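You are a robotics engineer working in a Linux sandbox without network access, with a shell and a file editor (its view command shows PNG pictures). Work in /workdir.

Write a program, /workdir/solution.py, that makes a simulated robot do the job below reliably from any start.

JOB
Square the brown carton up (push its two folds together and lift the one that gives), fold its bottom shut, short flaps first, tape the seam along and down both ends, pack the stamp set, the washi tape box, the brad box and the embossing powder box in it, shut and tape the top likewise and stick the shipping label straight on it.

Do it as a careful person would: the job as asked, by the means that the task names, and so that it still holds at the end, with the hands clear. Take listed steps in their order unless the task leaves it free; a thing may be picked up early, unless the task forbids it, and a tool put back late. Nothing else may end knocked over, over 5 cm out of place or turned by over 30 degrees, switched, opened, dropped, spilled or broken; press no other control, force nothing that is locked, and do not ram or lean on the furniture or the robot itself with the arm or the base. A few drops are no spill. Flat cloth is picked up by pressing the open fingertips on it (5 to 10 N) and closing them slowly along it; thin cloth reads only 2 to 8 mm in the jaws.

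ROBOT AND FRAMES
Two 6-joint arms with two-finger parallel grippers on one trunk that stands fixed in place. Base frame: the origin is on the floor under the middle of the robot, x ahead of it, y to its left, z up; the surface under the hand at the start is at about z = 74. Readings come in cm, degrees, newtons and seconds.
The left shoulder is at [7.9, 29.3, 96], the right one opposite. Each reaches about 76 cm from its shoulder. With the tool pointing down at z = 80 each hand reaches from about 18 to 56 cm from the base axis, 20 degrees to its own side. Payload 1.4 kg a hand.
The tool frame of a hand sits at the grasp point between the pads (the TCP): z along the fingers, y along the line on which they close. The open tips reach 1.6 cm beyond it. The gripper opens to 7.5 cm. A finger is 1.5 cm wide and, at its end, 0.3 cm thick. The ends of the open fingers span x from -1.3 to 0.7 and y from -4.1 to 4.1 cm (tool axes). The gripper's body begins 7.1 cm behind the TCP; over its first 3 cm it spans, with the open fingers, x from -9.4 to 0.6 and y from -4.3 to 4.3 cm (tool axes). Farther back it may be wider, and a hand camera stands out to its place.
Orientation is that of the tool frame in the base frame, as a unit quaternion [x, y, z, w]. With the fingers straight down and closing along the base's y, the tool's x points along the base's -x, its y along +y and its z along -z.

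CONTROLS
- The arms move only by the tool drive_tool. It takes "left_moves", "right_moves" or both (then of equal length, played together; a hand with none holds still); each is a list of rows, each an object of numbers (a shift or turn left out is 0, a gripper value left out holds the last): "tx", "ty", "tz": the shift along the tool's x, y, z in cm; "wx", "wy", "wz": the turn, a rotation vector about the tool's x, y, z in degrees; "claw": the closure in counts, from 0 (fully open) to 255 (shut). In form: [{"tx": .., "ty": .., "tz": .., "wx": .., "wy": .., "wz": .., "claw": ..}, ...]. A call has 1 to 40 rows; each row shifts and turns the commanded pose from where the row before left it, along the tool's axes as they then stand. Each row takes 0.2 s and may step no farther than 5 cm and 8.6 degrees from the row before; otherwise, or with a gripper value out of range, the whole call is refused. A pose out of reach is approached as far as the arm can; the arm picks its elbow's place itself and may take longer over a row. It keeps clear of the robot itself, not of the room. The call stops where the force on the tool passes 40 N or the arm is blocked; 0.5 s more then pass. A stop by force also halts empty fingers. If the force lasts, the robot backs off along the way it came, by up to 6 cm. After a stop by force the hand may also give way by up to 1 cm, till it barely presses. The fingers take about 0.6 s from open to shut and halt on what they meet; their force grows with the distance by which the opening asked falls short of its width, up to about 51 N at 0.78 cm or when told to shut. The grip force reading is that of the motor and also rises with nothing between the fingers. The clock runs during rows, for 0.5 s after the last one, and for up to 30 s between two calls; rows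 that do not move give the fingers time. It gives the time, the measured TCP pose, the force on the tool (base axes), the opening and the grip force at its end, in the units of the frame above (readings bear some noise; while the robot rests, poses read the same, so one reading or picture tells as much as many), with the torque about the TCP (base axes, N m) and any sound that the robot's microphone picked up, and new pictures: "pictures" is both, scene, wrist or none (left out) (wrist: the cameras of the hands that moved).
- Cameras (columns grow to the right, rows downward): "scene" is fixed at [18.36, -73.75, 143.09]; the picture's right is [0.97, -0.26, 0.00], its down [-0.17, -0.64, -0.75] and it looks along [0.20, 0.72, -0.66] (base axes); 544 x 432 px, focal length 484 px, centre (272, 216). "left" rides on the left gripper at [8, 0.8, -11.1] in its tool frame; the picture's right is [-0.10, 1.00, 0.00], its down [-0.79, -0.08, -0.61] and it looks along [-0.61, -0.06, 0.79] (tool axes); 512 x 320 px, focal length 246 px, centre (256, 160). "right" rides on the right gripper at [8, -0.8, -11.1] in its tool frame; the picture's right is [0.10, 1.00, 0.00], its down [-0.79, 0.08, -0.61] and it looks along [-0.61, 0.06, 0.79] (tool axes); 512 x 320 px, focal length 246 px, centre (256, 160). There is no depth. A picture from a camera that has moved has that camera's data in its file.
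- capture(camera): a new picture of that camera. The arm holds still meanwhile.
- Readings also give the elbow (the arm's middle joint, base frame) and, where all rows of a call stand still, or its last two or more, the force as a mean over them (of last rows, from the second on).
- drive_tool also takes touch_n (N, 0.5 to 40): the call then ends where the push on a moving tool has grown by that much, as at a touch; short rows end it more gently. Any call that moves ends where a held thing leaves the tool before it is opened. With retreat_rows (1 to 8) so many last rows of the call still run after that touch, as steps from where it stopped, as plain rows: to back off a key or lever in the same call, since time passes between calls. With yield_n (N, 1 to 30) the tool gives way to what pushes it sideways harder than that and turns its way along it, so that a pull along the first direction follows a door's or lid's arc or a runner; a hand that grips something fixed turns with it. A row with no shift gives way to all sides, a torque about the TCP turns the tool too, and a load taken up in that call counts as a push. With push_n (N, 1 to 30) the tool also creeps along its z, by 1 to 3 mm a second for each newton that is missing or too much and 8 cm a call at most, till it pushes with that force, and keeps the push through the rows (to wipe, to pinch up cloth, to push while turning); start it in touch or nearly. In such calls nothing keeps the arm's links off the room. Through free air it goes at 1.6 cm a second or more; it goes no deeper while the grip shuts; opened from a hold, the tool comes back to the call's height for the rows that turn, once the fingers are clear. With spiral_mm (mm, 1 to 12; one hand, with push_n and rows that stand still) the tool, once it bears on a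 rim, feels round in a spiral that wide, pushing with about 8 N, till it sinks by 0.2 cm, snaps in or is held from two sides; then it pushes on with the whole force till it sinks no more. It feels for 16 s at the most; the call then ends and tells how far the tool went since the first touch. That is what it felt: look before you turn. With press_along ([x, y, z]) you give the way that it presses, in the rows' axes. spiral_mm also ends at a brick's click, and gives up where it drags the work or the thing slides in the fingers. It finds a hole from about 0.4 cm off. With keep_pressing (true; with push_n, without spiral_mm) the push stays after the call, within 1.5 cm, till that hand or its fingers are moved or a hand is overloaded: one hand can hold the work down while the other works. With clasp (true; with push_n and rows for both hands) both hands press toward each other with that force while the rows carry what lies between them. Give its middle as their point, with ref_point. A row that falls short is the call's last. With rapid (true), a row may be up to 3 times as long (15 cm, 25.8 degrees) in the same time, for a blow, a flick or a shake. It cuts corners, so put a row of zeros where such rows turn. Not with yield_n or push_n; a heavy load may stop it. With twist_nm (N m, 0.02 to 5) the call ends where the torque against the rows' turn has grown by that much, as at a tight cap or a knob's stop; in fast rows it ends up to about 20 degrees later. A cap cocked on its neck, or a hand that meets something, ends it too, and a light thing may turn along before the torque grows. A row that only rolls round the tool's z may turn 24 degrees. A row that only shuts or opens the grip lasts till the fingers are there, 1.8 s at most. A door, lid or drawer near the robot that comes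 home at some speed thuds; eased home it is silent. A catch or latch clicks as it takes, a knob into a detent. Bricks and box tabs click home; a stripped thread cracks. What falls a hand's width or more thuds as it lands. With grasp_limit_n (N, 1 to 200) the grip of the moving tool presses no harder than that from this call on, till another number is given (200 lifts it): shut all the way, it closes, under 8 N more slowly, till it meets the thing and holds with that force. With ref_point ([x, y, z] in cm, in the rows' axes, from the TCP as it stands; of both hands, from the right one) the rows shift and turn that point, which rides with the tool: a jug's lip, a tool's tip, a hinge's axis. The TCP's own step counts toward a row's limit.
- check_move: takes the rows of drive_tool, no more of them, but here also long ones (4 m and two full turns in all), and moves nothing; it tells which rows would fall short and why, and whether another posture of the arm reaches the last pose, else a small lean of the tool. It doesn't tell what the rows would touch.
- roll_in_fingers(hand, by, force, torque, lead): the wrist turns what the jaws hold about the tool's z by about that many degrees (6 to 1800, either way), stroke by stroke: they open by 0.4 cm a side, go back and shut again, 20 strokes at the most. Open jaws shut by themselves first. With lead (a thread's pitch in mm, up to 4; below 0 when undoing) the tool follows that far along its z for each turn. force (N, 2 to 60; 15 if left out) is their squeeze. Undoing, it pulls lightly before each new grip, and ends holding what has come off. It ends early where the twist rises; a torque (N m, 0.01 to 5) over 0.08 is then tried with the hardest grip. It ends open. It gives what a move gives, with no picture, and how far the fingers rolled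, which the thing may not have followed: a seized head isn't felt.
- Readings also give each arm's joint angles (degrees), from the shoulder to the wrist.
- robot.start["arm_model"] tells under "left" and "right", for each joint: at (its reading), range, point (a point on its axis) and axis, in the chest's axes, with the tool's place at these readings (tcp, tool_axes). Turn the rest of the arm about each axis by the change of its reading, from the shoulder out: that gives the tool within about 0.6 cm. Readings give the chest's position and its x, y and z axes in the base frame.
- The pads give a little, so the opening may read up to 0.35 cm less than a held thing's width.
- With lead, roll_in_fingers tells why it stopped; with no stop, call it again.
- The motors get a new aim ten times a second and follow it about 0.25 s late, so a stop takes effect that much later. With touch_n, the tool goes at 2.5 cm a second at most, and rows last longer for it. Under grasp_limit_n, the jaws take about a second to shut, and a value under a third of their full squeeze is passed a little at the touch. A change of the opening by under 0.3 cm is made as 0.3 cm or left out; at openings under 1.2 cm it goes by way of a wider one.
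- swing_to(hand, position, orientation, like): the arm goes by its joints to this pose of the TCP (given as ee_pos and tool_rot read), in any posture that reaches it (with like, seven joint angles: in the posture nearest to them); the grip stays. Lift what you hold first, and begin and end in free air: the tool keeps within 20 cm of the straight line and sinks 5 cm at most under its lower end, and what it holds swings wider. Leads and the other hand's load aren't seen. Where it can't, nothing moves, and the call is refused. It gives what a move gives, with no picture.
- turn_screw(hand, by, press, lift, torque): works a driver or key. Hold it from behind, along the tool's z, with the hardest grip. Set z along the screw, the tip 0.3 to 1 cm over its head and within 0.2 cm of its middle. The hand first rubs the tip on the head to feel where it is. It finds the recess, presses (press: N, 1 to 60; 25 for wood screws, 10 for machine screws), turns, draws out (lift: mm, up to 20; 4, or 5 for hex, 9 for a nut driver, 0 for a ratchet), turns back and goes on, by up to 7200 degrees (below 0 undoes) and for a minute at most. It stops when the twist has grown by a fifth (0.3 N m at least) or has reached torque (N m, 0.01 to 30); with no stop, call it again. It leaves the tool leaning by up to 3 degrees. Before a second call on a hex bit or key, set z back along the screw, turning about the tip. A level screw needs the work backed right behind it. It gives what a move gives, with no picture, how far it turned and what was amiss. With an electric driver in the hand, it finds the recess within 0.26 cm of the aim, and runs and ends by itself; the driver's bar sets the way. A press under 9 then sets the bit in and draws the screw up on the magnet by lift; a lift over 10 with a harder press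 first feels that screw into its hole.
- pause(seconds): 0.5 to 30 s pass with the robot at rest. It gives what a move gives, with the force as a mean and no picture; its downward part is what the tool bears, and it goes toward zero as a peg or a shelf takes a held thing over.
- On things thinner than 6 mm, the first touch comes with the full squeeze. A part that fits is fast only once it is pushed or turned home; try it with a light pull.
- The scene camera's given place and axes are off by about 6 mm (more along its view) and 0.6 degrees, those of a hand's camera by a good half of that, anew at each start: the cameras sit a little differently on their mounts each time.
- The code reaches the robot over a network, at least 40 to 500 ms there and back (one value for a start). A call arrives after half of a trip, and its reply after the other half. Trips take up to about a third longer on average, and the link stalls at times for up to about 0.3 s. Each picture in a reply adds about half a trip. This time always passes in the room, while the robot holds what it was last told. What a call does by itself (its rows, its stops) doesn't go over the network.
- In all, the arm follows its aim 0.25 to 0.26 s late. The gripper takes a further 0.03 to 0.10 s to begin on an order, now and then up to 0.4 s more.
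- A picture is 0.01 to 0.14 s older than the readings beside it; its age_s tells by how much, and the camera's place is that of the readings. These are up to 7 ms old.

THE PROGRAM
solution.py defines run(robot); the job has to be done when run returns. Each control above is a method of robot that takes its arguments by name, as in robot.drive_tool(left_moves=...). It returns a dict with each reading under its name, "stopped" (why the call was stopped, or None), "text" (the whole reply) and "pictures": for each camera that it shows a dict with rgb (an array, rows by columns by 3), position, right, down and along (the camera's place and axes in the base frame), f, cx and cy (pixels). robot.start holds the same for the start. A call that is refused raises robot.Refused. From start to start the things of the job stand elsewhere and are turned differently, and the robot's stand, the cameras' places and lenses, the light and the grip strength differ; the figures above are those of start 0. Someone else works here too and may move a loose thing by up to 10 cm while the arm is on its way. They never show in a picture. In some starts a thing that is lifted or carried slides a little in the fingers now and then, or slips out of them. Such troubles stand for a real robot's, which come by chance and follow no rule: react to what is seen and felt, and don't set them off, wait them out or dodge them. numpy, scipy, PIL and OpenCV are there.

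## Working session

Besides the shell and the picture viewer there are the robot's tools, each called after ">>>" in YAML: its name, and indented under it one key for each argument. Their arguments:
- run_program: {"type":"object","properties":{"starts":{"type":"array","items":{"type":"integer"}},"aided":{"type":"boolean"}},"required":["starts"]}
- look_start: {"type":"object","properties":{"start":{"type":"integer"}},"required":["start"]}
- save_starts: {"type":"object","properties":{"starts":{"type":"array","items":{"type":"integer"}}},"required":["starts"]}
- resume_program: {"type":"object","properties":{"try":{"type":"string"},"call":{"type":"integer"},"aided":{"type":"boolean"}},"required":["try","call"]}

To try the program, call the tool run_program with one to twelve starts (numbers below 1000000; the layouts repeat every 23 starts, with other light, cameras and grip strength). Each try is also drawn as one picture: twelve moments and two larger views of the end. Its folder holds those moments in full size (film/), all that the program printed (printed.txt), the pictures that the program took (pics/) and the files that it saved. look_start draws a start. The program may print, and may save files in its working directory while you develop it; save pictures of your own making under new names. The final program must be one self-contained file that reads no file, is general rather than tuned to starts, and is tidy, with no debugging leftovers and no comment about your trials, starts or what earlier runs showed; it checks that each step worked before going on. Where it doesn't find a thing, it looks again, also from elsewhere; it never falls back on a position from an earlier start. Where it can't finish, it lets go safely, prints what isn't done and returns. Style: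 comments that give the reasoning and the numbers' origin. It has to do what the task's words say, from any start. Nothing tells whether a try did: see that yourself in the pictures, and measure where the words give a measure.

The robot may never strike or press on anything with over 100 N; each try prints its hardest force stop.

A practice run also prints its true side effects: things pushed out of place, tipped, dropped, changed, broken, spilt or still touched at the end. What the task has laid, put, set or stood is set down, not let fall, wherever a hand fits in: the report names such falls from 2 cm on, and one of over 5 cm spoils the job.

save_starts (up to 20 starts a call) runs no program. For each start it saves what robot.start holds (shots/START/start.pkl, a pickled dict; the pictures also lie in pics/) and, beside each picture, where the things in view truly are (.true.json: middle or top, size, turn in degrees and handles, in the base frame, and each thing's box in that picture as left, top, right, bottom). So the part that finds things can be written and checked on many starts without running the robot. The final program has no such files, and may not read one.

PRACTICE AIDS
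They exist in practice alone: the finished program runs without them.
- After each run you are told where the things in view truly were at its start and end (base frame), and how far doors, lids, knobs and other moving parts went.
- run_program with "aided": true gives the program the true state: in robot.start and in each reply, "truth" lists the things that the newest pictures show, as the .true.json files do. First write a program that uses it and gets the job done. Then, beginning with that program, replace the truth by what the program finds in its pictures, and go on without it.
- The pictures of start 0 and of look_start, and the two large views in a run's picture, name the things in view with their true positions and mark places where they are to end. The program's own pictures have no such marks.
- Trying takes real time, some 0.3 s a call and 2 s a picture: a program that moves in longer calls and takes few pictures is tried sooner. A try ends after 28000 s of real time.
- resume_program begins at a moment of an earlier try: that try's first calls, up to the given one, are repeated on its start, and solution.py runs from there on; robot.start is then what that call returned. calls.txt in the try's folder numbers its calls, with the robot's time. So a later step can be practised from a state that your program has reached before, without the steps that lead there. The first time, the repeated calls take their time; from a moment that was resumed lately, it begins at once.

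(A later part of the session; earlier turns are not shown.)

View /workdir/v/a.png

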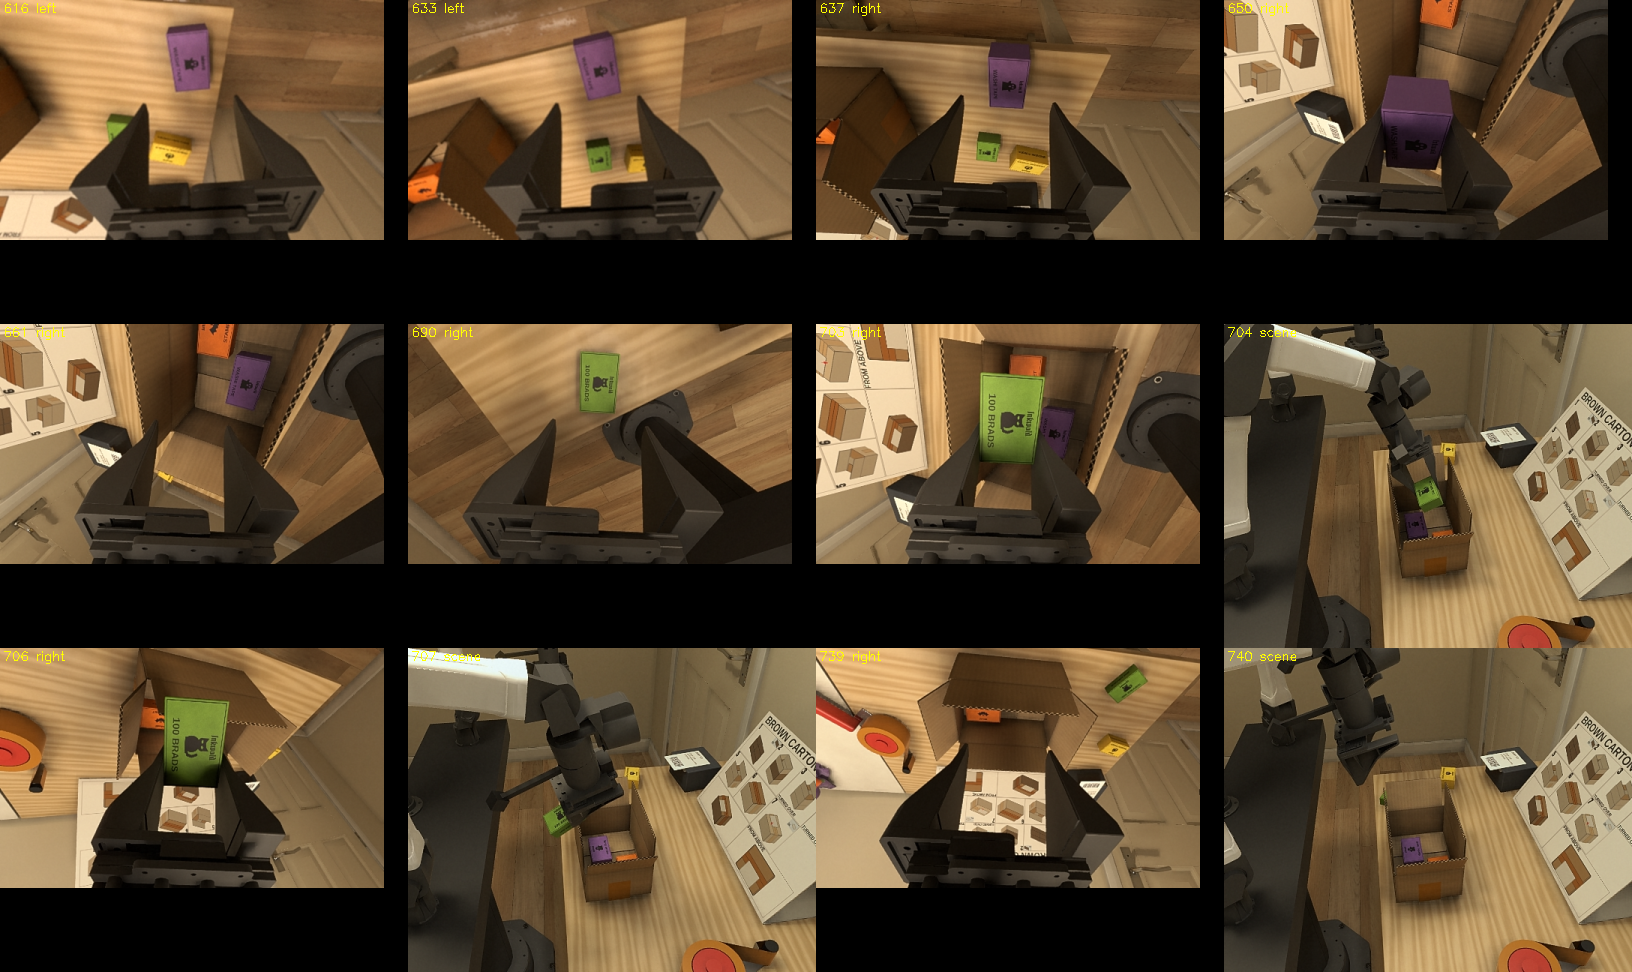

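```bash
cd /workdir; cat src/i_job.py; cat src/e_bench.py
```

```text
# --------------------------------------------------------------------- the job


class Job(PackWork):
    def rate_flaps(self, carton):
        rating = self.rate_deep(carton)
        for plan in [self.plan_shorts] * int(carton.flaps[0, 1::2].min() < 35) + [self.plan_longs]:
            rating = min(rating, plan(carton)[1]) if rating > 0 else rating
        return rating

    def measure_flaps(self):
        """The angles of the upper flaps: the long ones, and the short ones unless those hide them."""
        views, flaps = self.know_carton(), self.carton.flaps[0]
        for k in (0, 2, 1, 3):
            if k % 2 == 0 or flaps[::2].max() < 30:
                flaps[k] = flap_angle(self.carton, views, k)
        self.note("flaps", flaps)
        return flaps[::2], flaps[1::2]

    def shut_shorts(self, deepest):
        """Unless the short flaps rest at 83 degrees or more, the long ones jam on them."""
        self.bring(self.rate_flaps, (15, 25, 5), V(41, -14))
        if self.measure_flaps()[1].min() < 35:
            for past in (4, 7, 10):  # from 9 degrees off square on, a fingertip slides along its flap and the tube gives way
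                if self.carton.is_tube() and self.carton.shear < 86.5:
                    with contextlib.suppress(NoRoom):
                        self.carry(self.carton.skewed(self.carton.shear), past=past)
                    self.bring(self.rate_flaps, (15, 25, 5), V(41, -14))
            self.fold_pair(self.plan_shorts(self.carton))
            if self.measure_flaps()[1].min() < 30:
                raise Trouble("a short flap has not been folded")
        for force in (4, 6, 8):  # a flap that catches on a box's corner has to shove it aside
            self.bring(self.rate_deep, (15, 25, 5), V(41, -14), -0.3)
            self.bend_shorts(deepest, force)
            shorts = self.measure_flaps()[1]
            if shorts.min() > 85:
                break
        if shorts.min() < 72:
            raise Trouble("a short flap springs back too far")

    def shut(self, deepest):
        """Fold the upper end's flaps, the short ones first."""
        longs = self.measure_flaps()[0]
        if longs.min() > 40:
            return
        if longs.max() < 30:
            self.shut_shorts(deepest)
        self.bring(lambda carton: self.plan_longs(carton)[1], (15, 25, 5), V(41, -14), 0)
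        self.fold_pair(self.plan_longs(self.carton))
        if self.measure_flaps()[0].min() < 30:
            raise Trouble("a long flap has not been folded")

    def turn_over(self):
        """Name the other end the one in hand; upend() then brings it up."""
        self.carton.R = self.carton.R @ Ry(180)
        self.carton.flaps = self.carton.flaps[::-1, [2, 1, 0, 3]]

    def open_wide(self):
        self.bring(lambda carton: min(self.rate_packing(carton), self.plan_shorts(carton, 40)[1]), (15, 5, 25), V(40, -20))
        self.spread_shorts()
        if self.measure_flaps()[1].max() > -12:
            raise Trouble("the short flaps do not stay spread")

    def retry(self, step, times=10):
        """Run a step, which begins by seeing how things stand, again if it goes wrong."""
        last = None
        for attempt in range(times):
            try:
                if last:
                    self.recover()
                if isinstance(last, NoRoom):
                    self.make_room()
                return step()
            except Exception as trouble:
                if attempt == times - 1:
                    raise
                print("Trying again:", trouble)
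                last = trouble

    def steps(self):
        # At the top the short flaps cannot be bent as deep: the boxes lie under them.
        return [("find the things", self.survey),
                ("lay the tape gun ready", self.stage_gun),
                ("square the carton", self.square_up),
                ("stand it bottom up", self.upend),
                ("fold the bottom shut", functools.partial(self.shut, 155)),
                ("tape the bottom", self.tape),
                ("take the top in hand", self.turn_over),
                ("stand it top up", self.upend),
                ("spread the top flaps", self.open_wide),
                *[("pack the " + name, functools.partial(self.pack, self.things[name])) for name in GOODS],
                ("slide the boxes together", self.close_up),
                ("fold the top shut", functools.partial(self.shut, 142)),
                ("tape the top", self.tape),
                ("stick the label on", self.stick_label),
                ("put the tape gun back", self.restore_gun),  # last, since its roll may nudge the carton
                ("draw the hands back", self.recover)]


def run(robot):
    job = Job(robot)
    steps = job.steps()
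    for k, (_, step) in enumerate(steps):
        try:
            job.retry(step)
        except Exception as error:  # whatever it was, nothing may be left hanging in a hand
            print("Giving up:", error)
            print("Not done:", "; ".join(name for name, _ in steps[k:-1]))
            with contextlib.suppress(Trouble, robot.Refused):
                job.retry(job.recover, 3)
            return
    print("The carton is packed, taped and labelled.")


# --------------------------------------------------------------- the workplace

CAMERA, CAMERA_RAY = V(8, 0, -11.1), unit(V(-0.37, 0, 0.976))  # the ray passes clear of the shut fingers
SPOTS = np.array([(x, y, TABLE + 2) for x in range(22, 72, 4) for y in range(-58, 30, 4)], float)  # the hands' reach
# How far each part of the calibration may be off, from the robot's description.
ARM_SPREAD = V(1, 1.5, 1.5, 4, 2, 2, 1, 1.5, 0.5, 2, 0.5, 0.7, 0.2, 0.2, 0.2, 0.2, 0.2, 0.1)
SCENE_SPREAD = V(0.5, 0.5, 0.5, 0.8, 0.8, 0.8)


def in_view(aim, points):
    """Which points a hand's camera would show, well inside the picture and beside the shut fingers."""
    p, R = aim.pose()
    d = ((points - p) @ R - CAMERA) @ frame(V(-0.61, 0, 0.79), Y)
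    u, v = 246 * d[:, :2].T / np.maximum(d[:, 2], 1)
    return (np.abs(u) < 230) & (-140 < v) & (v < 90) & (np.abs(u) > 48 + 0.8 * v) & (d[:, 2] < 62)


def showing(views, points, count):
    """So many of the views, those that have the most of the points in them."""
    return sorted(views, key=lambda view: -view.sees(view.project(points)).sum())[:count]


class SceneCamera:
    side = "scene"

    def __init__(self):
        self.error, self.tints = np.zeros(6), []


class Bench(Body):
    """The robot together with what it knows of the table and the things on it."""

    def __init__(self, robot):
        super().__init__(robot)
        self.scene, self.things, self.carton = SceneCamera(), make_things(), None
        self.gun, self.label = self.things["tape gun"], self.things["label"]
        self.table = Box((75, 0, TABLE - 5), np.eye(3), (120, 200, 10))
        self.near_edge, self.fixtures = None, []
        self.watched = []  # pictures of the carton taken since it was last touched
        self.doubts = []  # the other shapes in which a step that went wrong may have left it
        self.missed = {}  # by name, the place at which a last look has not shown a thing
        self.put_back = None  # how to get rid of what a hand holds
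        self.rng = np.random.default_rng(1)
        self.parking = {arm: self.parking_place(arm, robot.start["pictures"]["scene"]["position"]) for arm in self.arms}

    def obstacles(self, *but):
        solids = [thing for thing in (*self.things.values(), self.carton) if thing and thing.p is not None]
        return [self.table] + self.fixtures + [box for thing in solids if thing not in but for box in thing.boxes()]

    def go(self, aims, claws=None, but=(), pace=1.0):
        """Through free air; an idle other arm that is in the way is parked."""
        idle = [arm for arm in self.arms if arm not in aims and not arm.aim.push.any() and not len(arm.cargo)]
        with contextlib.suppress(NoWay):
            if all(separation(arm.balls(arm.joints(aim)[0]), other.balls()) > 3 for arm, aim in aims.items() for other in idle):
                return self.travel(aims, self.obstacles(*but), claws, pace)
        for arm in idle or aims:
            self.travel({arm: self.parking[arm]}, self.obstacles(*but), pace=pace)
        self.travel(aims, self.obstacles(*but), claws, pace)

    def park(self, *arms, claws=None):
        self.go({arm: self.parking[arm] for arm in arms}, claws)

    def parking_place(self, arm, eye):
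        """A place beside the table's middle where the arm hides little from the scene camera."""
        rays = np.linspace(eye, SPOTS[SPOTS[:, 1] > -45], 40)

        def hides(aim):
            balls = arm.balls(arm.joints(aim)[0])[-34:]
            return (cdist(rays.reshape(-1, 3), balls[:, :3]) < balls[:, 3] + 1.5).reshape(40, -1).any(0).sum()

        turns = [Rz(arm.sign * angle) for angle in range(15, 130, 15)]
        return min((Aim(shoulder(arm.sign) + R @ V(23, 0, -2), R @ DOWN) for R in turns), key=hides)

    def look(self, *cameras):
        return [View(self.robot.capture(camera=c.side)["pictures"][c.side], c, self.arms) for c in cameras]

    def viewpoints(self, arm, target, near, far, lean, count, toward=-Z):
        """Reachable free aims from which the hand's camera sees the target, with their joint angles."""
        boxes, found, carton = self.obstacles(), [], self.carton
        aimed_at = [carton] if carton and Box(carton.p, carton.R, (WIDTH, LENGTH, HEIGHT)).distance(target) < 2.5 else []
        blinds = [box for box in self.obstacles(*aimed_at) if box.distance(target) > 2]
        to_ray, other = frame(CAMERA_RAY, X).T, self.other(arm).balls(cargo=NOTHING)
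        for _ in range(60 * count):
            ray = unit(toward + lean * np.cross(toward, self.rng.normal(size=3)))
            eye = target - self.rng.uniform(near, far) * ray
            aim = Aim(eye, frame(ray, self.rng.normal(size=3)) @ to_ray, CAMERA)
            if arm.margin(aim) > 8:
                q, line = arm.joints(aim)[0], np.c_[np.linspace(target, eye, 30), np.zeros(30)]
                if self.room({arm: q}, boxes) > 4.5 and min(clearance(line, blinds) - 1, separation(line, other) - 3) > 0:
                    found.append((aim, q))
                    if len(found) == count:
                        break
        return found

    def peer(self, arm, points, near=30, far=48, toward=-Z, lean=0.4):
        """A picture of as many of the points as can be, from a viewpoint that is quick to reach."""
        choice = self.viewpoints(arm, points.mean(0), near, far, lean, 30, toward)
        if not choice:
            return []
        self.go({arm: max(choice, key=lambda c: 400 * in_view(c[0], points).mean() - norm(c[1] - arm.q))[0]})
        return self.look(arm)

    def scan(self):
        """Pictures that go over the whole table, piece by piece."""
        left = SPOTS
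        for _ in range(8):
            choice = [(in_view(aim, left), arm, aim) for spot in self.rng.permutation(left)[:6] for arm in self.arms
                      if arm.sign * spot[1] > -18 for aim, _ in self.viewpoints(arm, spot, 36, 56, 0.4, 4)]
            if not choice or len(left) < 8:
                return
            seen, arm, aim = max(choice, key=lambda c: c[0].sum())
            self.go({arm: aim})
            yield self.look(arm)
            self.park(arm)
            left = left[~seen]

    # ------------------------------------------------------------ calibration

    def adjust(self, views, within):
        """Fit both arms, the cameras and the things' places to all the pictures at once."""
        things = list(self.things.values())
        owners = [*self.arms, self.scene]
        sights = [(k, *sight) for k, thing in enumerate(things) for sight in sights_of(thing, views, within)]
        spread = np.r_[ARM_SPREAD, ARM_SPREAD, SCENE_SPREAD]

        def misfits(x):
            errors = dict(zip(owners, np.split(x[:42], [18, 36])))
            eyes = {view: view.pose(errors[view.owner]) for view in views}
            poses = [thing.on_table(y) for thing, y in zip(things, x[42:].reshape(-1, 3))]
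            off = [s.misfit(poses[k][0] + points @ poses[k][1].T, eyes[s.view]) for k, s, points in sights]
            return np.concatenate(off + [2 * x[:42] / spread])  # the spokes of a patch err together

        x = np.concatenate([owner.error for owner in owners] + [thing.place() for thing in things])
        x = least_squares(misfits, x, ftol=1e-4, max_nfev=25).x
        for owner, error in zip(owners, np.split(x[:42], [18, 36])):
            owner.error = error
        for thing, y in zip(things, x[42:].reshape(-1, 3)):
            thing.p, thing.R = thing.on_table(y)
        for view in views:
            view.update()
        for arm in self.arms:
            arm.aim = Aim(*arm.pose(), at=O)
        return {owner: sum(agreement([(s, points)], things[k].p, things[k].R) for k, s, points in sights
                           if s.view.owner is owner) for owner in owners}

    def discover(self, views):
        """A first place for each thing not yet found, from whichever single picture shows it best."""
        for thing in self.things.values():
            if thing.p is None:
                tries = [locate(thing, [view], self.plausible(thing)) for view in views]
                share, x = max(tries, key=lambda t: t[0])
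                if share > 0.6 * len(thing.parts):
                    thing.p, thing.R = thing.on_table(x)

    def plausible(self, thing):
        """The test of a spot: within the arms' reach, and not on the gun, whose tape is orange too."""
        def test(spot):
            gun = thing is not self.gun and self.gun.p is not None and self.gun.boxes()
            side = 72 if thing.p is None else 95  # once found, a thing may roll off when it slips
            return 14 < spot[0] < 95 and abs(spot[1]) < side and not (gun and clearance(V(*spot, 0)[None], gun) < 2)
        return test

    def survey(self):
        """Find everything, and learn where the hands truly are: their readings are some cm off."""
        # Until the things are found, the table's far part and a layer on all of it count as taken.
        self.fixtures = [Box((80, 0, 85), np.eye(3), (40, 200, 36)), Box((75, 0, 79), np.eye(3), (120, 200, 6))]
        views = [View(self.robot.start["pictures"][c.side], c, self.arms) for c in (self.scene, *self.arms)]
        self.park(*self.arms, claws=dict.fromkeys(self.arms, 0))
        views += self.look(self.scene)
        for more in itertools.chain([[]], self.scan()):
            views += more
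            self.discover(views)
            if all(thing.p is not None for thing in self.things.values()):
                break
        self.park(*self.arms)
        missing = [thing.name for thing in self.things.values() if thing.p is None]
        if missing:
            raise Trouble("cannot see the " + " or the ".join(missing))
        self.adjust(views, 9)
        marks = np.array([thing.p for thing in self.things.values()])
        for arm in self.arms:
            points = [c for c in self.viewpoints(arm, marks[:4].mean(0), 28, 55, 0.55, 200) if in_view(c[0], marks).sum() > 2]
            if arm is self.right:
                points += self.viewpoints(arm, self.gun.p, 30, 45, 0.4, 6)
            chosen = [(None, arm.q)]
            while len(chosen) < 13:  # postures as unlike as can be, the wrist's roll counting less
                chosen.append(max(points, key=lambda a: min(norm((a[1] - q) * V(1, 1, 1, 1, 1.3, 0.5)) for _, q in chosen)))
            chosen.pop(0)
            while chosen:
                aim, _ = chosen.pop(int(np.argmin([norm(q - arm.q) for _, q in chosen])))
                self.go({arm: aim})
                views += self.look(arm)
            self.park(arm)
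        self.adjust(views, 8)
        if min(self.adjust(views, 2.5)[arm] for arm in self.arms) < 15:
            raise Trouble("the hand cameras do not agree on where the things are")
        self.find_near_edge(views)
        self.find_flat_carton(views)
        self.find_leaflet(views)

    def find_flat_carton(self, views):
        """It lies with its bottom flaps toward the robot, somewhere between the arms."""
        flat = Carton(O, Ry(-90), 2).placed((42, -18), 0)
        flat = match_carton(flat, showing(views, flat.balls()[:, :3], 5), 22, 45)[0]
        self.carton, _, share = match_carton(flat, showing(views, flat.balls()[:, :3], 5), 2, 6)
        if share < 0.25:
            self.carton = flat
            self.watch_carton(*self.arms)

    def find_near_edge(self, views):
        """The table's edge is the strongest line across, short of all that stands on it."""
        nearest = min(box.corners()[:, 0].min() for thing in self.things.values() for box in thing.boxes())
        xs = np.arange(nearest - 12, nearest, 0.2)
        lines = np.array([cut_up(V(x, -40, TABLE), 52 * Y) for x in xs])
        scores = sum(view.along(view.ridges(4), lines)[0].sum(1) for view in showing(views, lines[:, :, 0], 8))
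        self.near_edge = xs[np.argmax(scores)] if scores.max() > 30 else nearest - 1

    def find_leaflet(self, views):
        """An A3 sheet leans on a stand behind the carton; if it is not made out, the far part stays taken."""
        foot, across, up = V(62, -18, TABLE), 42 * Y, V(14.6, 0, 26.5)
        a = foot - across / 2
        pieces = np.array(cut_up(a, across) + cut_up(a + up, across) + cut_up(a, up) + cut_up(a + across, up))
        views = showing(views, pieces[:, 0], 6)
        shift, angle, score, count = match_edges(views, [pieces] * len(views), foot, 20, 6)
        self.note("leaflet", foot + shift, angle, score / max(count, 40))
        self.fixtures = self.fixtures[:1]
        if score > 0.25 * max(count, 40):
            self.fixtures = [Box(foot + shift + Rz(angle) @ (share * up + 10 * X), Rz(angle), (21, 43, 3.4))
                             for share in np.linspace(0.06, 0.95, 8)]

    # ------------------------------------------------------------- looking again

    def update(self, thing, views, radii=(4, 16, 200)):
        """Take the thing's place from the pictures, if they show it."""
        test = self.plausible(thing)
        for radius in radii:
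            share, x = locate(thing, views, lambda spot: test(spot) and norm((spot - thing.p)[:2]) < radius + 4)
            if share > 0.55 * len(thing.parts):
                thing.p, thing.R = thing.on_table(x)
                return True
        return False

    def follow_things(self, views):
        """Whatever is no longer where it was may have been moved by some cm."""
        for thing in self.things.values():
            if thing.p is not None and thing is not self.label and not sights_of(thing, views, 1.5):
                self.update(thing, views, [12])

    def watch(self, thing, arm):
        """Look at a thing from near by, from more sides if its faces are in shadow, and then all over the table."""
        def near():
            for hand, lean in ((arm, 0.4), (arm, 0.15), (self.other(arm), 0.3), (arm, 0.5)):
                self.park(self.other(hand))
                yield self.peer(hand, thing.p[None], 24, 38 if hand is arm else 52, lean=lean)
            self.park(arm)

        views = []
        for more in itertools.chain(near(), self.scan()):
            views = views[-1:] + more
            if self.update(thing, views + self.look(self.scene)):
                return
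        raise Trouble("cannot find the " + thing.name)

    def verify(self, name, place, seen):
        """A last look can be blinded by glare or shade, so it is overruled once the thing is found there anew."""
        before, self.missed[name] = self.missed.get(name), None if seen else place
        if not seen and (before is None or norm(before - place) > 1.5):
            raise Trouble("the %s is not where it was" % name)
        return seen

    def confirm(self, thing, arm):
        """A last look with the hand that is about to take it, which also cancels that hand's own error."""
        sights = sights_of(thing, self.look(arm), 2)
        x = fit_pose(sights, thing.on_table, thing.place(), V(1, 1, 4))
        self.note("confirm", thing, x - thing.place(), agreement(sights, *thing.on_table(x)))
        if self.verify(thing.name, thing.p, agreement(sights, *thing.on_table(x)) > 0.25):
            thing.p, thing.R = thing.on_table(x)

    def watch_carton(self, *arms, views=()):
        """Look at the carton with the scene camera and these hands, till its place and its flaps are sure."""
        for attempt in range(4):
            if attempt or not views:
                views = sum((self.peer(arm, self.carton.corners(), 30 + 4 * attempt, 48) for arm in arms), [])
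            views = views + self.look(self.scene)
            near = match_carton(self.carton, views, 2, 8)
            wide = max((match_carton(shape, views, 13 + 3 * attempt, 40) for shape in (self.carton, *self.doubts)),
                       key=lambda fit: fit[1])
            carton, _, share = match_shear(wide if wide[1] > 1.15 * near[1] else near, views)
            self.note("watch", carton, share, carton.flaps[0])
            if share > 0.24 - 0.02 * attempt:
                self.carton, self.doubts, self.watched = carton, [], views
                self.follow_things(views)
                return views
        raise Trouble("cannot make out the carton")

    def know_carton(self):
        """The pictures of the carton as it stands now."""
        return self.watched or self.watch_carton(*self.arms)

    def check_carton(self):
        """A last look from the hands' places before they touch it: someone may have moved it."""
        views = self.look(self.scene, *self.arms)
        near, wide = (match_carton(self.carton, views, *span) for span in ((0.9, 3), (11, 24)))
        self.note("check", near[0], near[2], wide[1] / near[1])
        self.verify("carton", self.carton.p, wide[2] < 0.2 or wide[1] < 1.35 * near[1])

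    def note(self, *a):
        pass

    # ------------------------------------------------------------------ planning

    def rate(self, arm, aims, boxes, touched=(), width=0):
        """Above 0 if the aims are in reach and clear of the boxes, up to 4 if amply so.

        Only the fingertips may come near the `touched` boxes.
        """
        margin, gap = min(arm.margin(aim) for aim in aims), 2.0
        if margin < 2:
            return margin - 12
        for aim in aims:
            q = arm.joints(aim)[0]
            balls, guarded = arm.balls(q, width), arm.balls(arm.command(q, aim), width, False)
            gap = min(gap, clearance(balls, boxes) - 0.3, clearance(balls[TIP_BALLS:], touched) * 2,
                      clearance(np.vstack([balls, guarded]), STAND) - 0.6)
            if gap < -1:
                break
        return max(gap, -9) + np.clip(12 * gap, 0, min(margin - 2, 12)) / 6

    def apart(self, aims, widths=None):
        """The gap between the arms at these aims, and at the commands for them, which the robot's guard goes by."""
        places = {arm: arm.joints(aim)[0] for arm, aim in aims.items()}
        commands = {arm: arm.command(places[arm], aim) for arm, aim in aims.items()}
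        widths = widths or dict.fromkeys(aims, 0)
        return min(self.room(places, [], widths),
                   separation(*(arm.balls(q, widths[arm], False, NOTHING) for arm, q in commands.items())))

    def seize(self, arm, thing, aim, opening, width, squeeze=FULL_GRIP):
        """Grip a thing that is so wide; aim(place) is where the hand goes for it."""
        self.go({arm: backed(aim(thing.place()), 10)}, {arm: opening})
        self.confirm(thing, arm)
        for aside in (0, 0.9, -0.9, 0):  # if a finger comes to stand on the thing, a little to either side
            goal = aim(thing.place())
            goal = goal.moved(aside * goal.R[:, 1])
            self.move({arm: backed(goal, 3)})
            self.settle(arm)
            self.move({arm: backed(goal, 0.6)}, step=1)
            self.note("reach", aside, (goal.p - arm.point()) @ goal.R)
            if (goal.p - arm.point()) @ goal.R[:, 2] < 1.4:
                break
        self.move({arm: goal})
        self.settle(arm)
        arm.release = opening
        self.grip({arm: 0}, grasp_limit_n=squeeze)
        self.note("seize", thing, arm.width, arm.point() - arm.aim.p)
        if not width - 0.7 < arm.width < width + 0.5:
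            self.let_go(arm, opening)
            raise Trouble("missed the " + thing.name)

    def let_go(self, arm, opening):
        arm.load, arm.cargo, arm.release, self.put_back = None, NOTHING, opening, None
        self.grip({arm: opening})
        arm.release = None
        self.move({arm: backed(arm.aim, 6)})

    def cramped(self, arm):
        return min(clearance(arm.balls(), self.obstacles()), self.room({arm: arm.q}, [])) < 2.5

    def back_off(self, arm):
        """Draw the hand out into free air, by the way that has the most room."""
        def rate(aim):
            rating = self.rate(arm, [aim], self.obstacles(), (), arm.width)
            return min(rating, self.room({arm: arm.joints(aim)[0]}, [])) if rating > -9 else rating

        for _ in range(3):
            if not self.cramped(arm):
                return
            p, R = arm.pose()
            ways = [back * R[:, 2] + up * Z for back, up in ((-5, 3), (-5, 0), (0, 5), (-2, 2), (-2, 0))]
            ways += [up * Z + 4 * side for up in (2, 0) for side in (arm.sign * Y, X, -X)]
            with contextlib.suppress(Stopped):
                self.move({arm: max((Aim(p + way, R, O) for way in ways), key=rate)}, step=1.2)

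    def recover(self):
        """After a step went wrong: hands clear and empty, and nothing about the carton taken for granted."""
        self.watched = []
        with contextlib.suppress(Stopped):  # both at once: a push that is left alone would shear or shift the carton
            self.move({arm: Aim(*arm.pose(), O) for arm in self.arms})
        for arm in self.arms:
            if arm.release:
                self.let_go(arm, arm.release)
            self.back_off(arm)
            if arm.adrift:
                self.realign(arm)
        if self.put_back:
            self.put_back()
        self.park(*self.arms)


def backed(aim, by):
    """The aim drawn back along the fingers."""
    return aim.moved(-by * aim.R[:, 2])


@contextlib.contextmanager
def as_if_holding(arm, load, cargo):
    before, (arm.load, arm.cargo) = (arm.load, arm.cargo), (load, cargo)
    yield
    arm.load, arm.cargo = before


def best(options, rate, enough=3.6):
    """The first option that rates well enough, else the best one; with its rating."""
    found = (None, -math.inf)
    for option in options:
        rating = rate(option)
        if rating > found[1]:
            found = (option, rating)
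        if rating >= enough:
            break
    return found
```

```bash
cd /workdir; cat tools/build.py; ls exp | tail -5; cat exp/$(ls -t exp | head -1); cat src/b_arm.py
```

```text
# build.py exp/eN.py [run[:start] mark]
import sys,pickle,base64,glob,zlib,os
s=''.join(open(f).read() for f in sorted(glob.glob('src/[a-z]_*.py')))+open('src/dev.py').read()+open('exp/common.py').read()+open(sys.argv[1]).read()
if len(sys.argv)>2:
    r=sys.argv[2].split(':'); d=glob.glob(f'runs/{int(r[0]):03d}_start'+(r[1] if len(r)>1 else '*'))[0]
    m=pickle.load(open(d+'/marks.pkl','rb'))[sys.argv[3]]
    s=s.replace('RESUME = None','RESUME = %r'%base64.b64encode(m).decode())
    print('resume',d,pickle.loads(zlib.decompress(m))['n'])
open('solution.py','w').write(s)
r4.py
s1.py
s2.py
t1.py
t2.py
FAILS=1; TIMES=2
def gun(b):
    snap(b,'scene','right'); t=b.robot.truth['red tape gun']; print('   gun',t['centre'],t['yaw'],t.get('tilt'),'model',b.gun.place(),'F',b.robot.last['right_contact_force'])
_note=Dev.note
def note(s,tag,*a):
    _note(s,tag,*a)
    if tag in ('reach','seize'): tell(s,s.right,tag=tag); gun(s)
Dev.note=note
def main(b):
    global LEANS
    b.missed=getattr(b,'missed',{})
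    for o in (*b.arms,b.scene): o.tints=[WOOD]*3001
    b.watch(b.gun,b.right); home=b.gun.place(); gun(b)
    for lean,shift in ((0,V(0,-6,0)),(25,V(0,6,0)),(0,V(0,-6,0)),(12,V(0,6,0))):
        LEANS=(lean,); way,r=b.plan_slide(b.gun.place(),b.gun.place()+shift,LEANS); print('lean',lean,way,r)
        b.retry(lambda: b.slide_gun(home+shift*(lean==0)),2); gun(b)
# ---------------------------------------------------------------------- arms

TIP = V(-0.3, 0, 1.6)  # the middle of the shut fingertips, in tool axes
STIFFNESS = V(80, 80, 80, 10, 10, 10)  # N m per radian: joint deflection against the force read
FLEX = V(0, 0.08, 0.05, 0.75, 1, 1)  # degrees per N m that the readings miss: pictures against readings
FRICTION = V(0.22, 0.55, 0.5, 0.4, 0.5, 0.4)  # degrees by which each joint rests short of its aim
MOST_AHEAD = 10.2  # cm; a tool that stands about 12 cm off its command counts as blocked
FROM_ABOVE = V(0, 0, 1.8)  # a loaded arm that has last sunk by this is borne by its friction too, and sags 3 cm less
FULL_GRIP = 200  # the grasp limit that lifts the limit
# The finger's outline as the hand cameras show it: z, the x of its slanted edge, its thickness.
FINGER = ((1.6, -1.3, 0.3), (0, -1.9, 0.5), (-1.5, -3.0, 0.9), (-3, -4.5, 1.5), (-4.3, -6.7, 2.1),
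          (-5.3, -9.4, 2.3), (-6.7, -9.4, 2.3))


# The robot's own stand: its platform, its post and the two arm bases.
STAND = [Box((-4, 0, 80), np.eye(3), (40, 88, 12)), Box((-3, 0, 125), np.eye(3), (14, 14, 80)),
         Box((6, 30, 91), np.eye(3), (13, 12, 12)), Box((6, -30, 91), np.eye(3), (13, 12, 12))]


@functools.lru_cache(maxsize=None)
def hand_shape(width):
    """The hand as balls (x, y, z, radius) in tool axes: fingers, rail, motor, camera."""
    balls = []
    for z, back, thick in FINGER:
        for x in np.linspace(0.6, back, 2 + int(-back / 1.6)):
            balls += [(x, s * (width / 2 + y), z, 0) for s in (1, -1) for y in (0, thick)]
    balls += [(x, y, -8, 0.9) for x in (-8.5, -6.5, -4.4, -2.3, -0.3) for y in (-3.4, -1.2, 1.2, 3.4)]
    balls += [(-TIP_OFF, 0, z, 3.1) for z in (-10.5, -13, -15.5, -18)]
    balls += [(x, 0, -11.7, 0.9) for x in (0.5, 2.5, 4.5, 6.5)] + [(8.8, 0, -11.9, 2.2)]
    return np.array(balls)


NOTHING = np.zeros((0, 4))
TIP_BALLS = 28  # the first so many of them are the last 3 cm of the fingers


def clearance(balls, boxes):
    if not len(boxes):
        return 99.0
    R, centre, size = (np.array([getattr(box, k) for box in boxes]) for k in ("R", "centre", "size"))
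    d = np.abs((balls[:, :3] - centre[:, None]) @ R) - size[:, None] / 2
    outside = np.maximum(d, 0)
    deepest = np.maximum(np.maximum(d[..., 0], d[..., 1]), d[..., 2])
    return (np.sqrt(np.einsum("ijk,ijk->ij", outside, outside)) + np.minimum(deepest, 0) - balls[:, 3]).min()


def separation(a, b):
    return (cdist(a[:, :3], b[:, :3]) - a[:, 3:] - b[:, 3]).min()


class Aim:
    """What a hand is to do: bring its point `at` to p, with axes R, and exert `push` there."""

    def __init__(self, p, R, at=TIP, push=O):
        self.p, self.R, self.at, self.push = np.asarray(p, float), R, at, push

    def pose(self):
        return self.p - self.R @ self.at, self.R

    def moved(self, shift=O, push=O):
        return Aim(self.p + shift, self.R, self.at, push)

    def toward(self, other, share):
        p = self.p + self.R @ (other.at - self.at)
        R = self.R @ turn(share * rotvec(self.R.T @ other.R))
        return Aim(p + share * (other.p - p), R, other.at, self.push + share * (other.push - self.push))


class Arm:
    """One arm: its calibration, its readings, and the command that it holds."""

    def __init__(self, side, reading):
        self.side, self.sign = side, 1 if side == "left" else -1
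        self.error = np.zeros(18)  # joint zeros, base turn and shift, camera turn and shift
        self.tints = []  # the table's colour as its camera shows it
        self.load = None  # (weight, centre of mass in tool axes) of what it carries
        self.cargo = NOTHING  # the same thing as balls in tool axes
        self.release = None  # the opening that frees a thing in the jaws which is still on the table
        self.aim, self.adrift = Aim(O, DOWN), False
        self.read(reading)
        self.rest()

    def read(self, reading):
        self.reading = np.array(reading[self.side + "_joint angles"])[[0, 1, 3, 4, 5, 6]]
        self.width = reading[self.side + "_grip_width"]
        self.q = self.reading + FLEX * sum(self.torques(self.reading, self.aim))

    def rest(self):
        """After a stop the robot takes the hand's place as its command, and a loaded hand then sinks below that."""
        self.aim = Aim(*self.pose(), at=O)
        self.sent, self.lead = self.command(self.q, self.aim), np.zeros(6)

    def torques(self, q, aim):
        """The joint torques from the arm's own weight, and from the load and the aim's push."""
        points, axes, p, R = chain(self.sign, q + self.error[:6])

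        def torque(place, force):
            return np.cross(axes, (place - points) / 100) @ force

        links = torque((points[2] + 2.5 * points[3]) / 3.5, -14 * Z) * (np.arange(6) < 3)
        outside = torque(p + R @ aim.at, -aim.push)
        if self.load:
            outside += torque(p + R @ self.load[1], -self.load[0] * Z)
        return links + torque(p + R @ V(-3.5, 0, -12), -8 * Z), outside

    def command(self, q, aim):
        """The motors bear the arm's own weight, but yield to anything more."""
        own, outside = self.torques(q, aim)
        ahead = -FLEX * (own + outside) - np.degrees(outside / STIFFNESS)
        if aim.push.any():
            ahead *= min(1, MOST_AHEAD / norm(forward(self.sign, q + ahead)[0] - forward(self.sign, q)[0]))
        return q + ahead

    def to_world(self, p, R=None, error=None):
        error = self.error if error is None else error
        B, s = turn(error[6:9]), shoulder(self.sign)
        p = s + (p - s) @ B.T + error[9:12]
        return p if R is None else (p, B @ R)

    def pose(self, q=None, error=None):
        """Where the tool truly is at these joint readings."""
        error = self.error if error is None else error
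        return self.to_world(*forward(self.sign, (self.q if q is None else q) + error[:6]), error)

    def point(self):
        """Where the aim's point has got to."""
        p, R = self.pose()
        return p + R @ self.aim.at

    def joints(self, aim):
        """The joint angles at which the tool is at the aim, and how many cm of reach are left."""
        B, s = turn(self.error[6:9]), shoulder(self.sign)
        p, R = aim.pose()
        q, spare = inverse(self.sign, s + B.T @ (p - s - self.error[9:12]), B.T @ R)
        return q - self.error[:6], spare

    def margin(self, aim):
        """Degrees left to the nearest joint limit; a cm of reach counts as 8 of them.

        A posture also has little margin where a push of F newtons bends it by 2.9 sqrt(F) cm, which counts as blocked.
        """
        q, spare = self.joints(aim)
        both = np.array([q, self.command(q, aim) if self.load or aim.push.any() else q])
        margin = min((both - Q_LOW).min(), (Q_HIGH - both).min(), 8 * (spare - 0.4), 2 * (both[:, 2].min() - 25))
        if 5 < norm(aim.push) < 12:
            bend = norm(forward(self.sign, both[1])[0] - forward(self.sign, q)[0])
            margin = min(margin, max(2.5, 8 * (2.9 * math.sqrt(norm(aim.push)) - bend)))
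        return margin

    def push(self):
        """The force that the aim's point exerts, from how far the joints are held off their command."""
        points, axes, p, R = chain(self.sign, self.q + self.error[:6])
        torque = np.radians(self.sent - self.lead - self.reading) * STIFFNESS + self.torques(self.q, self.aim.moved())[1]
        weight = 1 / (FRICTION * STIFFNESS)
        J = np.cross(axes, (p + R @ self.aim.at - points) / 100)
        return np.linalg.lstsq(J * weight[:, None], torque * weight, rcond=None)[0]

    def balls(self, q=None, width=None, true=True, cargo=None):
        """The hand, its cargo and the links as balls, where they truly are or where they are read."""
        q = (self.q if q is None else q) + true * self.error[:6]
        points, axes, p, R = chain(self.sign, q)
        hand = np.vstack([hand_shape(round(self.width if width is None else width, 1)),
                          self.cargo if cargo is None else cargo])
        # The forearm runs above the elbow's axis; the sizes are those that check_move keeps clear.
        share, along = np.linspace(0, 1, 7)[:, None], Rz(-self.sign * q[0]) @ Ry(q[1] + q[2] - 90)
        elbow = points[2] + FORE_UP * along[:, 2]
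        links = np.vstack([elbow + 3 * along[:, 0], points[1] + share[3:] * (points[2] - points[1]),
                           elbow + share * (points[3] - elbow), (points[3] + points[4]) / 2,
                           points[4] + np.outer((5, 7.5), self.sign * axes[4])])
        centres = np.vstack([p + hand[:, :3] @ R.T, links])
        return np.c_[self.to_world(centres) if true else centres, np.r_[hand[:, 3], 8.3, [4.1] * 11, [3.7] * 3]]


class Body:
    """Both arms, moved through drive_tool."""

    ROW = (4.0, 7.2)  # cm and degrees a row in free air, inside drive_tool's limits

    def __init__(self, robot):
        self.robot, self.heard = robot, []
        self.left, self.right = self.arms = [Arm(side, robot.start) for side in SIDES]

    def other(self, arm):
        return self.right if arm is self.left else self.left

    def read(self, reply):
        for arm in self.arms:
            arm.read(reply)
        for line in reply["text"].splitlines():
            if line.startswith("heard:"):
                self.heard += [sound.strip() for sound in line[len("heard:"):].split(",")]

    def pause(self, seconds):
        self.read(self.robot.pause(seconds=seconds))

    def send(self, commands, claws=None, **options):
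        """Play lists of joint commands, leading each joint by its friction."""
        poses = {}
        for arm, qs in commands.items():
            poses[arm] = [forward(arm.sign, arm.sent)]
            for q in np.clip(qs, Q_LOW + 1, Q_HIGH - 1):
                arm.lead = np.clip(arm.lead + q - (arm.sent - arm.lead), -FRICTION, FRICTION)
                arm.sent = q + arm.lead
                poses[arm].append(forward(arm.sign, arm.sent))
        self.play(poses, claws, **options)

    def play(self, poses, claws=None, **options):
        rows = {arm: [] for arm in poses}
        for k in range(1, len(next(iter(poses.values())))):
            steps = {arm: (P[k - 1][1].T @ (P[k][0] - P[k - 1][0]), rotvec(P[k - 1][1].T @ P[k][1]))
                     for arm, P in poses.items()}
            n = max(math.ceil(max(norm(t) / 4.95, norm(w) / 8.55, 0.5)) for t, w in steps.values())
            for arm, (t, w) in steps.items():
                for i in range(n):
                    step = [*turn(-w * i / n) @ t / n, *w / n]
                    rows[arm].append(dict(zip(("tx", "ty", "tz", "wx", "wy", "wz"), map(float, step))))
        for arm, width in (claws or {}).items():
            rows[arm][0]["claw"] = round(255 * (1 - min(max(width, 0), 7.5) / 7.5))
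        for k in range(0, len(next(iter(rows.values()))), 40):
            reply = self.robot.drive_tool(**{a.side + "_moves": r[k:k + 40] for a, r in rows.items()}, **options)
            for idle in self.arms:
                if reply["stopped"] and idle not in rows:  # a stop sets its command to its place too
                    idle.sent, idle.lead, idle.adrift = idle.reading, np.zeros(6), True
            self.read(reply)
            short = re.search(r"row (\d+):[^)]*short by", reply["text"])
            if reply["stopped"] or short and len(rows[arm]) > 1:  # a lone row only grips or trims
                for arm in rows:
                    arm.rest()
                    arm.adrift = True
                    if not reply["stopped"]:  # only a stop resets the command; else it stays about at that row
                        p, R = poses[arm][0]
                        for row in rows[arm][:k + int(short[1])]:
                            step = V(*row.values())
                            p, R = p + R @ step[:3], R @ turn(step[3:6])
                        arm.sent = inverse(arm.sign, p, R)[0]
                raise Stopped(reply["stopped"] or "a pose is out of reach")

    def realign(self, arm):
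        """Rows count from the command, so once that is in doubt it is given anew as a whole pose."""
        p, R = forward(arm.sign, arm.sent)
        with contextlib.suppress(self.robot.Refused):
            self.read(self.robot.swing_to(hand=arm.side, position=p.tolist(),
                                          orientation=Rotation.from_matrix(R).as_quat().tolist()))
            arm.adrift = False

    def move(self, paths, step=2.0, swing=6.0, claws=None, **options):
        """Straight from aim to aim, at so many cm and degrees a row; paths maps arms to aims."""
        paths = {arm: p if isinstance(p, list) else [p] for arm, p in paths.items()}
        commands = {arm: [] for arm in paths}
        for k in range(len(next(iter(paths.values())))):
            n = 1
            for arm, path in paths.items():
                a, b = arm.aim.toward(path[k], 0), path[k]
                n = max(n, norm(b.p - a.p) / step, norm(rotvec(a.R.T @ b.R)) / swing, norm(b.push - a.push) / 1.5)
            n = math.ceil(n)
            for arm, path in paths.items():
                aims = [arm.aim.toward(path[k], (i + 1) / n) for i in range(n)]
                commands[arm] += [arm.command(arm.joints(a)[0], a) for a in aims]
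                arm.aim = path[k]
        self.send(commands, claws, **options)

    def room(self, qs, boxes, widths=None):
        """The least gap between the arms in qs, at those readings, and the boxes, the stand and each other.

        The robot guards itself by its readings, while real contact goes by the true places: both count.
        """
        shapes = [{arm: arm.balls(qs.get(arm), (widths or {}).get(arm), true) for arm in self.arms}
                  for true in (True, False)]
        return min(*(separation(*both.values()) for both in shapes),
                   *(clearance(shapes[0][arm], boxes) for arm in qs),
                   *(clearance(both[arm], STAND) for both in shapes for arm in qs))

    def way(self, start, goal, boxes, widths, slope):
        """Joint waypoints for the arms in goal, round the boxes: a road map, checked as it is used.

        It keeps 2.5 cm clear. Where the start or the goal has less, the gap has to widen from there by the slope.
        """
        arms, rng = list(goal), np.random.default_rng(0)
        levers = np.tile(V(45, 45, 40, 28, 22, 16), len(arms)) * np.pi / 180  # cm a degree, at the most

        def split(q):
            return dict(zip(arms, q.reshape(-1, 6)))

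        def room(q):
            return self.room(split(q), boxes, widths)

        def clear(q):
            return room(q) > min(2.5, *(gap + slope * norm((q - end) * levers) for end, gap in ends))

        def free(a, b):
            n = math.ceil(norm((b - a) * levers) / 2.5) + 1
            return all(clear(a + (b - a) * k) for k in rng.permutation(np.arange(1, n)) / n)

        nodes = [np.concatenate([qs[arm] for arm in arms]) for qs in (start, goal)]
        ends = [(q, room(q) - 0.4) for q in nodes]
        if free(*nodes):
            return [goal]
        if len(arms) > 1:
            return None
        checked = {}
        for spread in (10, 18, 28, 40):
            for _ in range(60):
                q = nodes[0] + (nodes[1] - nodes[0]) * np.clip(rng.uniform(-0.4, 1.4), 0, 1)
                q = np.clip(q + spread * rng.normal(size=6), Q_LOW + 12, Q_HIGH - 12)
                if q[2] > 35 and abs(q[0]) < 95 and room(q) > 3:
                    nodes.append(q)
            cost = cdist(nodes * levers, nodes * levers) + 8
            for (i, j), ok in checked.items():
                cost[i, j] = cost[j, i] = cost[i, j] * ok
            for _ in range(80):
                before = dijkstra(cost, indices=1, return_predecessors=True)[1]
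                route = [0]
                while route[-1] >= 0 and route[-1] != 1:
                    route.append(before[route[-1]])
                if route[-1] < 0:
                    break
                for i, j in zip(route, route[1:]):
                    if (i, j) not in checked:
                        checked[i, j] = free(nodes[i], nodes[j])
                    if not checked[i, j]:
                        cost[i, j] = cost[j, i] = 0
                        break
                else:
                    return [split(nodes[i]) for i in route[1:]]
        return None

    def travel(self, aims, boxes, claws=None, pace=1.0):
        """Through free air to the aims: both arms at once where the way is straight, else in turn."""
        start = {arm: arm.q for arm in aims}
        goal = {arm: np.clip(arm.joints(aim)[0], Q_LOW + 1, Q_HIGH - 1) for arm, aim in aims.items()}
        widths = {arm: max(arm.width, width) for arm, width in (claws or {}).items()}
        waypoints = self.way(start, goal, boxes, widths, 0.1)
        if waypoints is None and len(aims) == 1:
            waypoints = self.way(start, goal, boxes, widths, 0)
        if waypoints is None:
            if len(aims) == 1:
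                raise NoWay("no free way for the %s arm" % next(iter(aims)).side)
            for arm in sorted(aims, key=lambda a: -self.room({a: goal[a]}, [])):
                self.travel({arm: aims[arm]}, boxes, {a: w for a, w in (claws or {}).items() if a is arm}, pace)
            return
        if any(arm.load for arm in aims):
            waypoints.insert(-1, {arm: arm.joints(aim.moved(FROM_ABOVE))[0] for arm, aim in aims.items()})
        commands = {arm: [] for arm in aims}
        for a, b in zip([start] + waypoints, waypoints):
            n = 0
            for arm in aims:
                P = [forward(arm.sign, a[arm] + (b[arm] - a[arm]) * k / 12) for k in range(13)]
                n = max(n, *(max(norm(p - o) / self.ROW[0], norm(rotvec(Q.T @ R)) / self.ROW[1])
                             for (o, Q), (p, R) in zip(P, P[1:])))
            n = math.ceil(12 * n / pace + 0.01)
            for arm in aims:  # one row of rest at each waypoint keeps the arm from cutting the corner
                commands[arm] += [arm.command(a[arm] + (b[arm] - a[arm]) * min(1, (k + 1) / n), aims[arm])
                                  for k in range(n + 1)]
        for arm, aim in aims.items():
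            arm.aim = aim
        self.send(commands, claws)
        for arm in aims:
            if arm.adrift or norm(arm.pose()[0] - arm.pose(goal[arm])[0]) > (2.5 if arm.load else 1.5):
                self.realign(arm)

    def grip(self, claws, **options):
        self.play({arm: [forward(arm.sign, arm.sent)] * 2 for arm in claws}, claws, **options)

    def land(self, aims, steps=6):
        """Sink from 1 cm over the aims, each hand till it is held up; gives how high over its aim that was.

        Along their length the fingers are stiff, so 3 mm decide between pressing hard and not touching.
        """
        ups = dict.fromkeys(aims, 1.0)
        for _ in range(steps):
            sinking = {arm: up - 0.35 for arm, up in ups.items() if arm.point()[2] < arm.aim.p[2] + 0.35}
            if sinking:
                ups.update(sinking)
                self.move({arm: aims[arm].moved(up * Z) for arm, up in ups.items()})
        return {arm: arm.point()[2] - aim.p[2] for arm, aim in aims.items()}

    def settle(self, *arms, within=0.2):
        """Work off what friction has left between the aims and the readings, in free air."""
        for _ in range(3):
            poses = {}
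            for arm in arms:
                if norm(arm.point() - arm.aim.p) > within:
                    q = arm.joints(arm.aim)[0]
                    miss, before = q - arm.q, forward(arm.sign, arm.sent)
                    back = (miss * arm.lead < 0) & (np.abs(miss) > 0.2)
                    arm.lead = np.clip(np.where(back, np.sign(miss) * FRICTION, arm.lead + miss), -2.5, 2.5)
                    arm.sent = arm.command(q, arm.aim) + arm.lead
                    poses[arm] = [before, forward(arm.sign, arm.sent)]
            if not poses:
                return
            self.play(poses)
```

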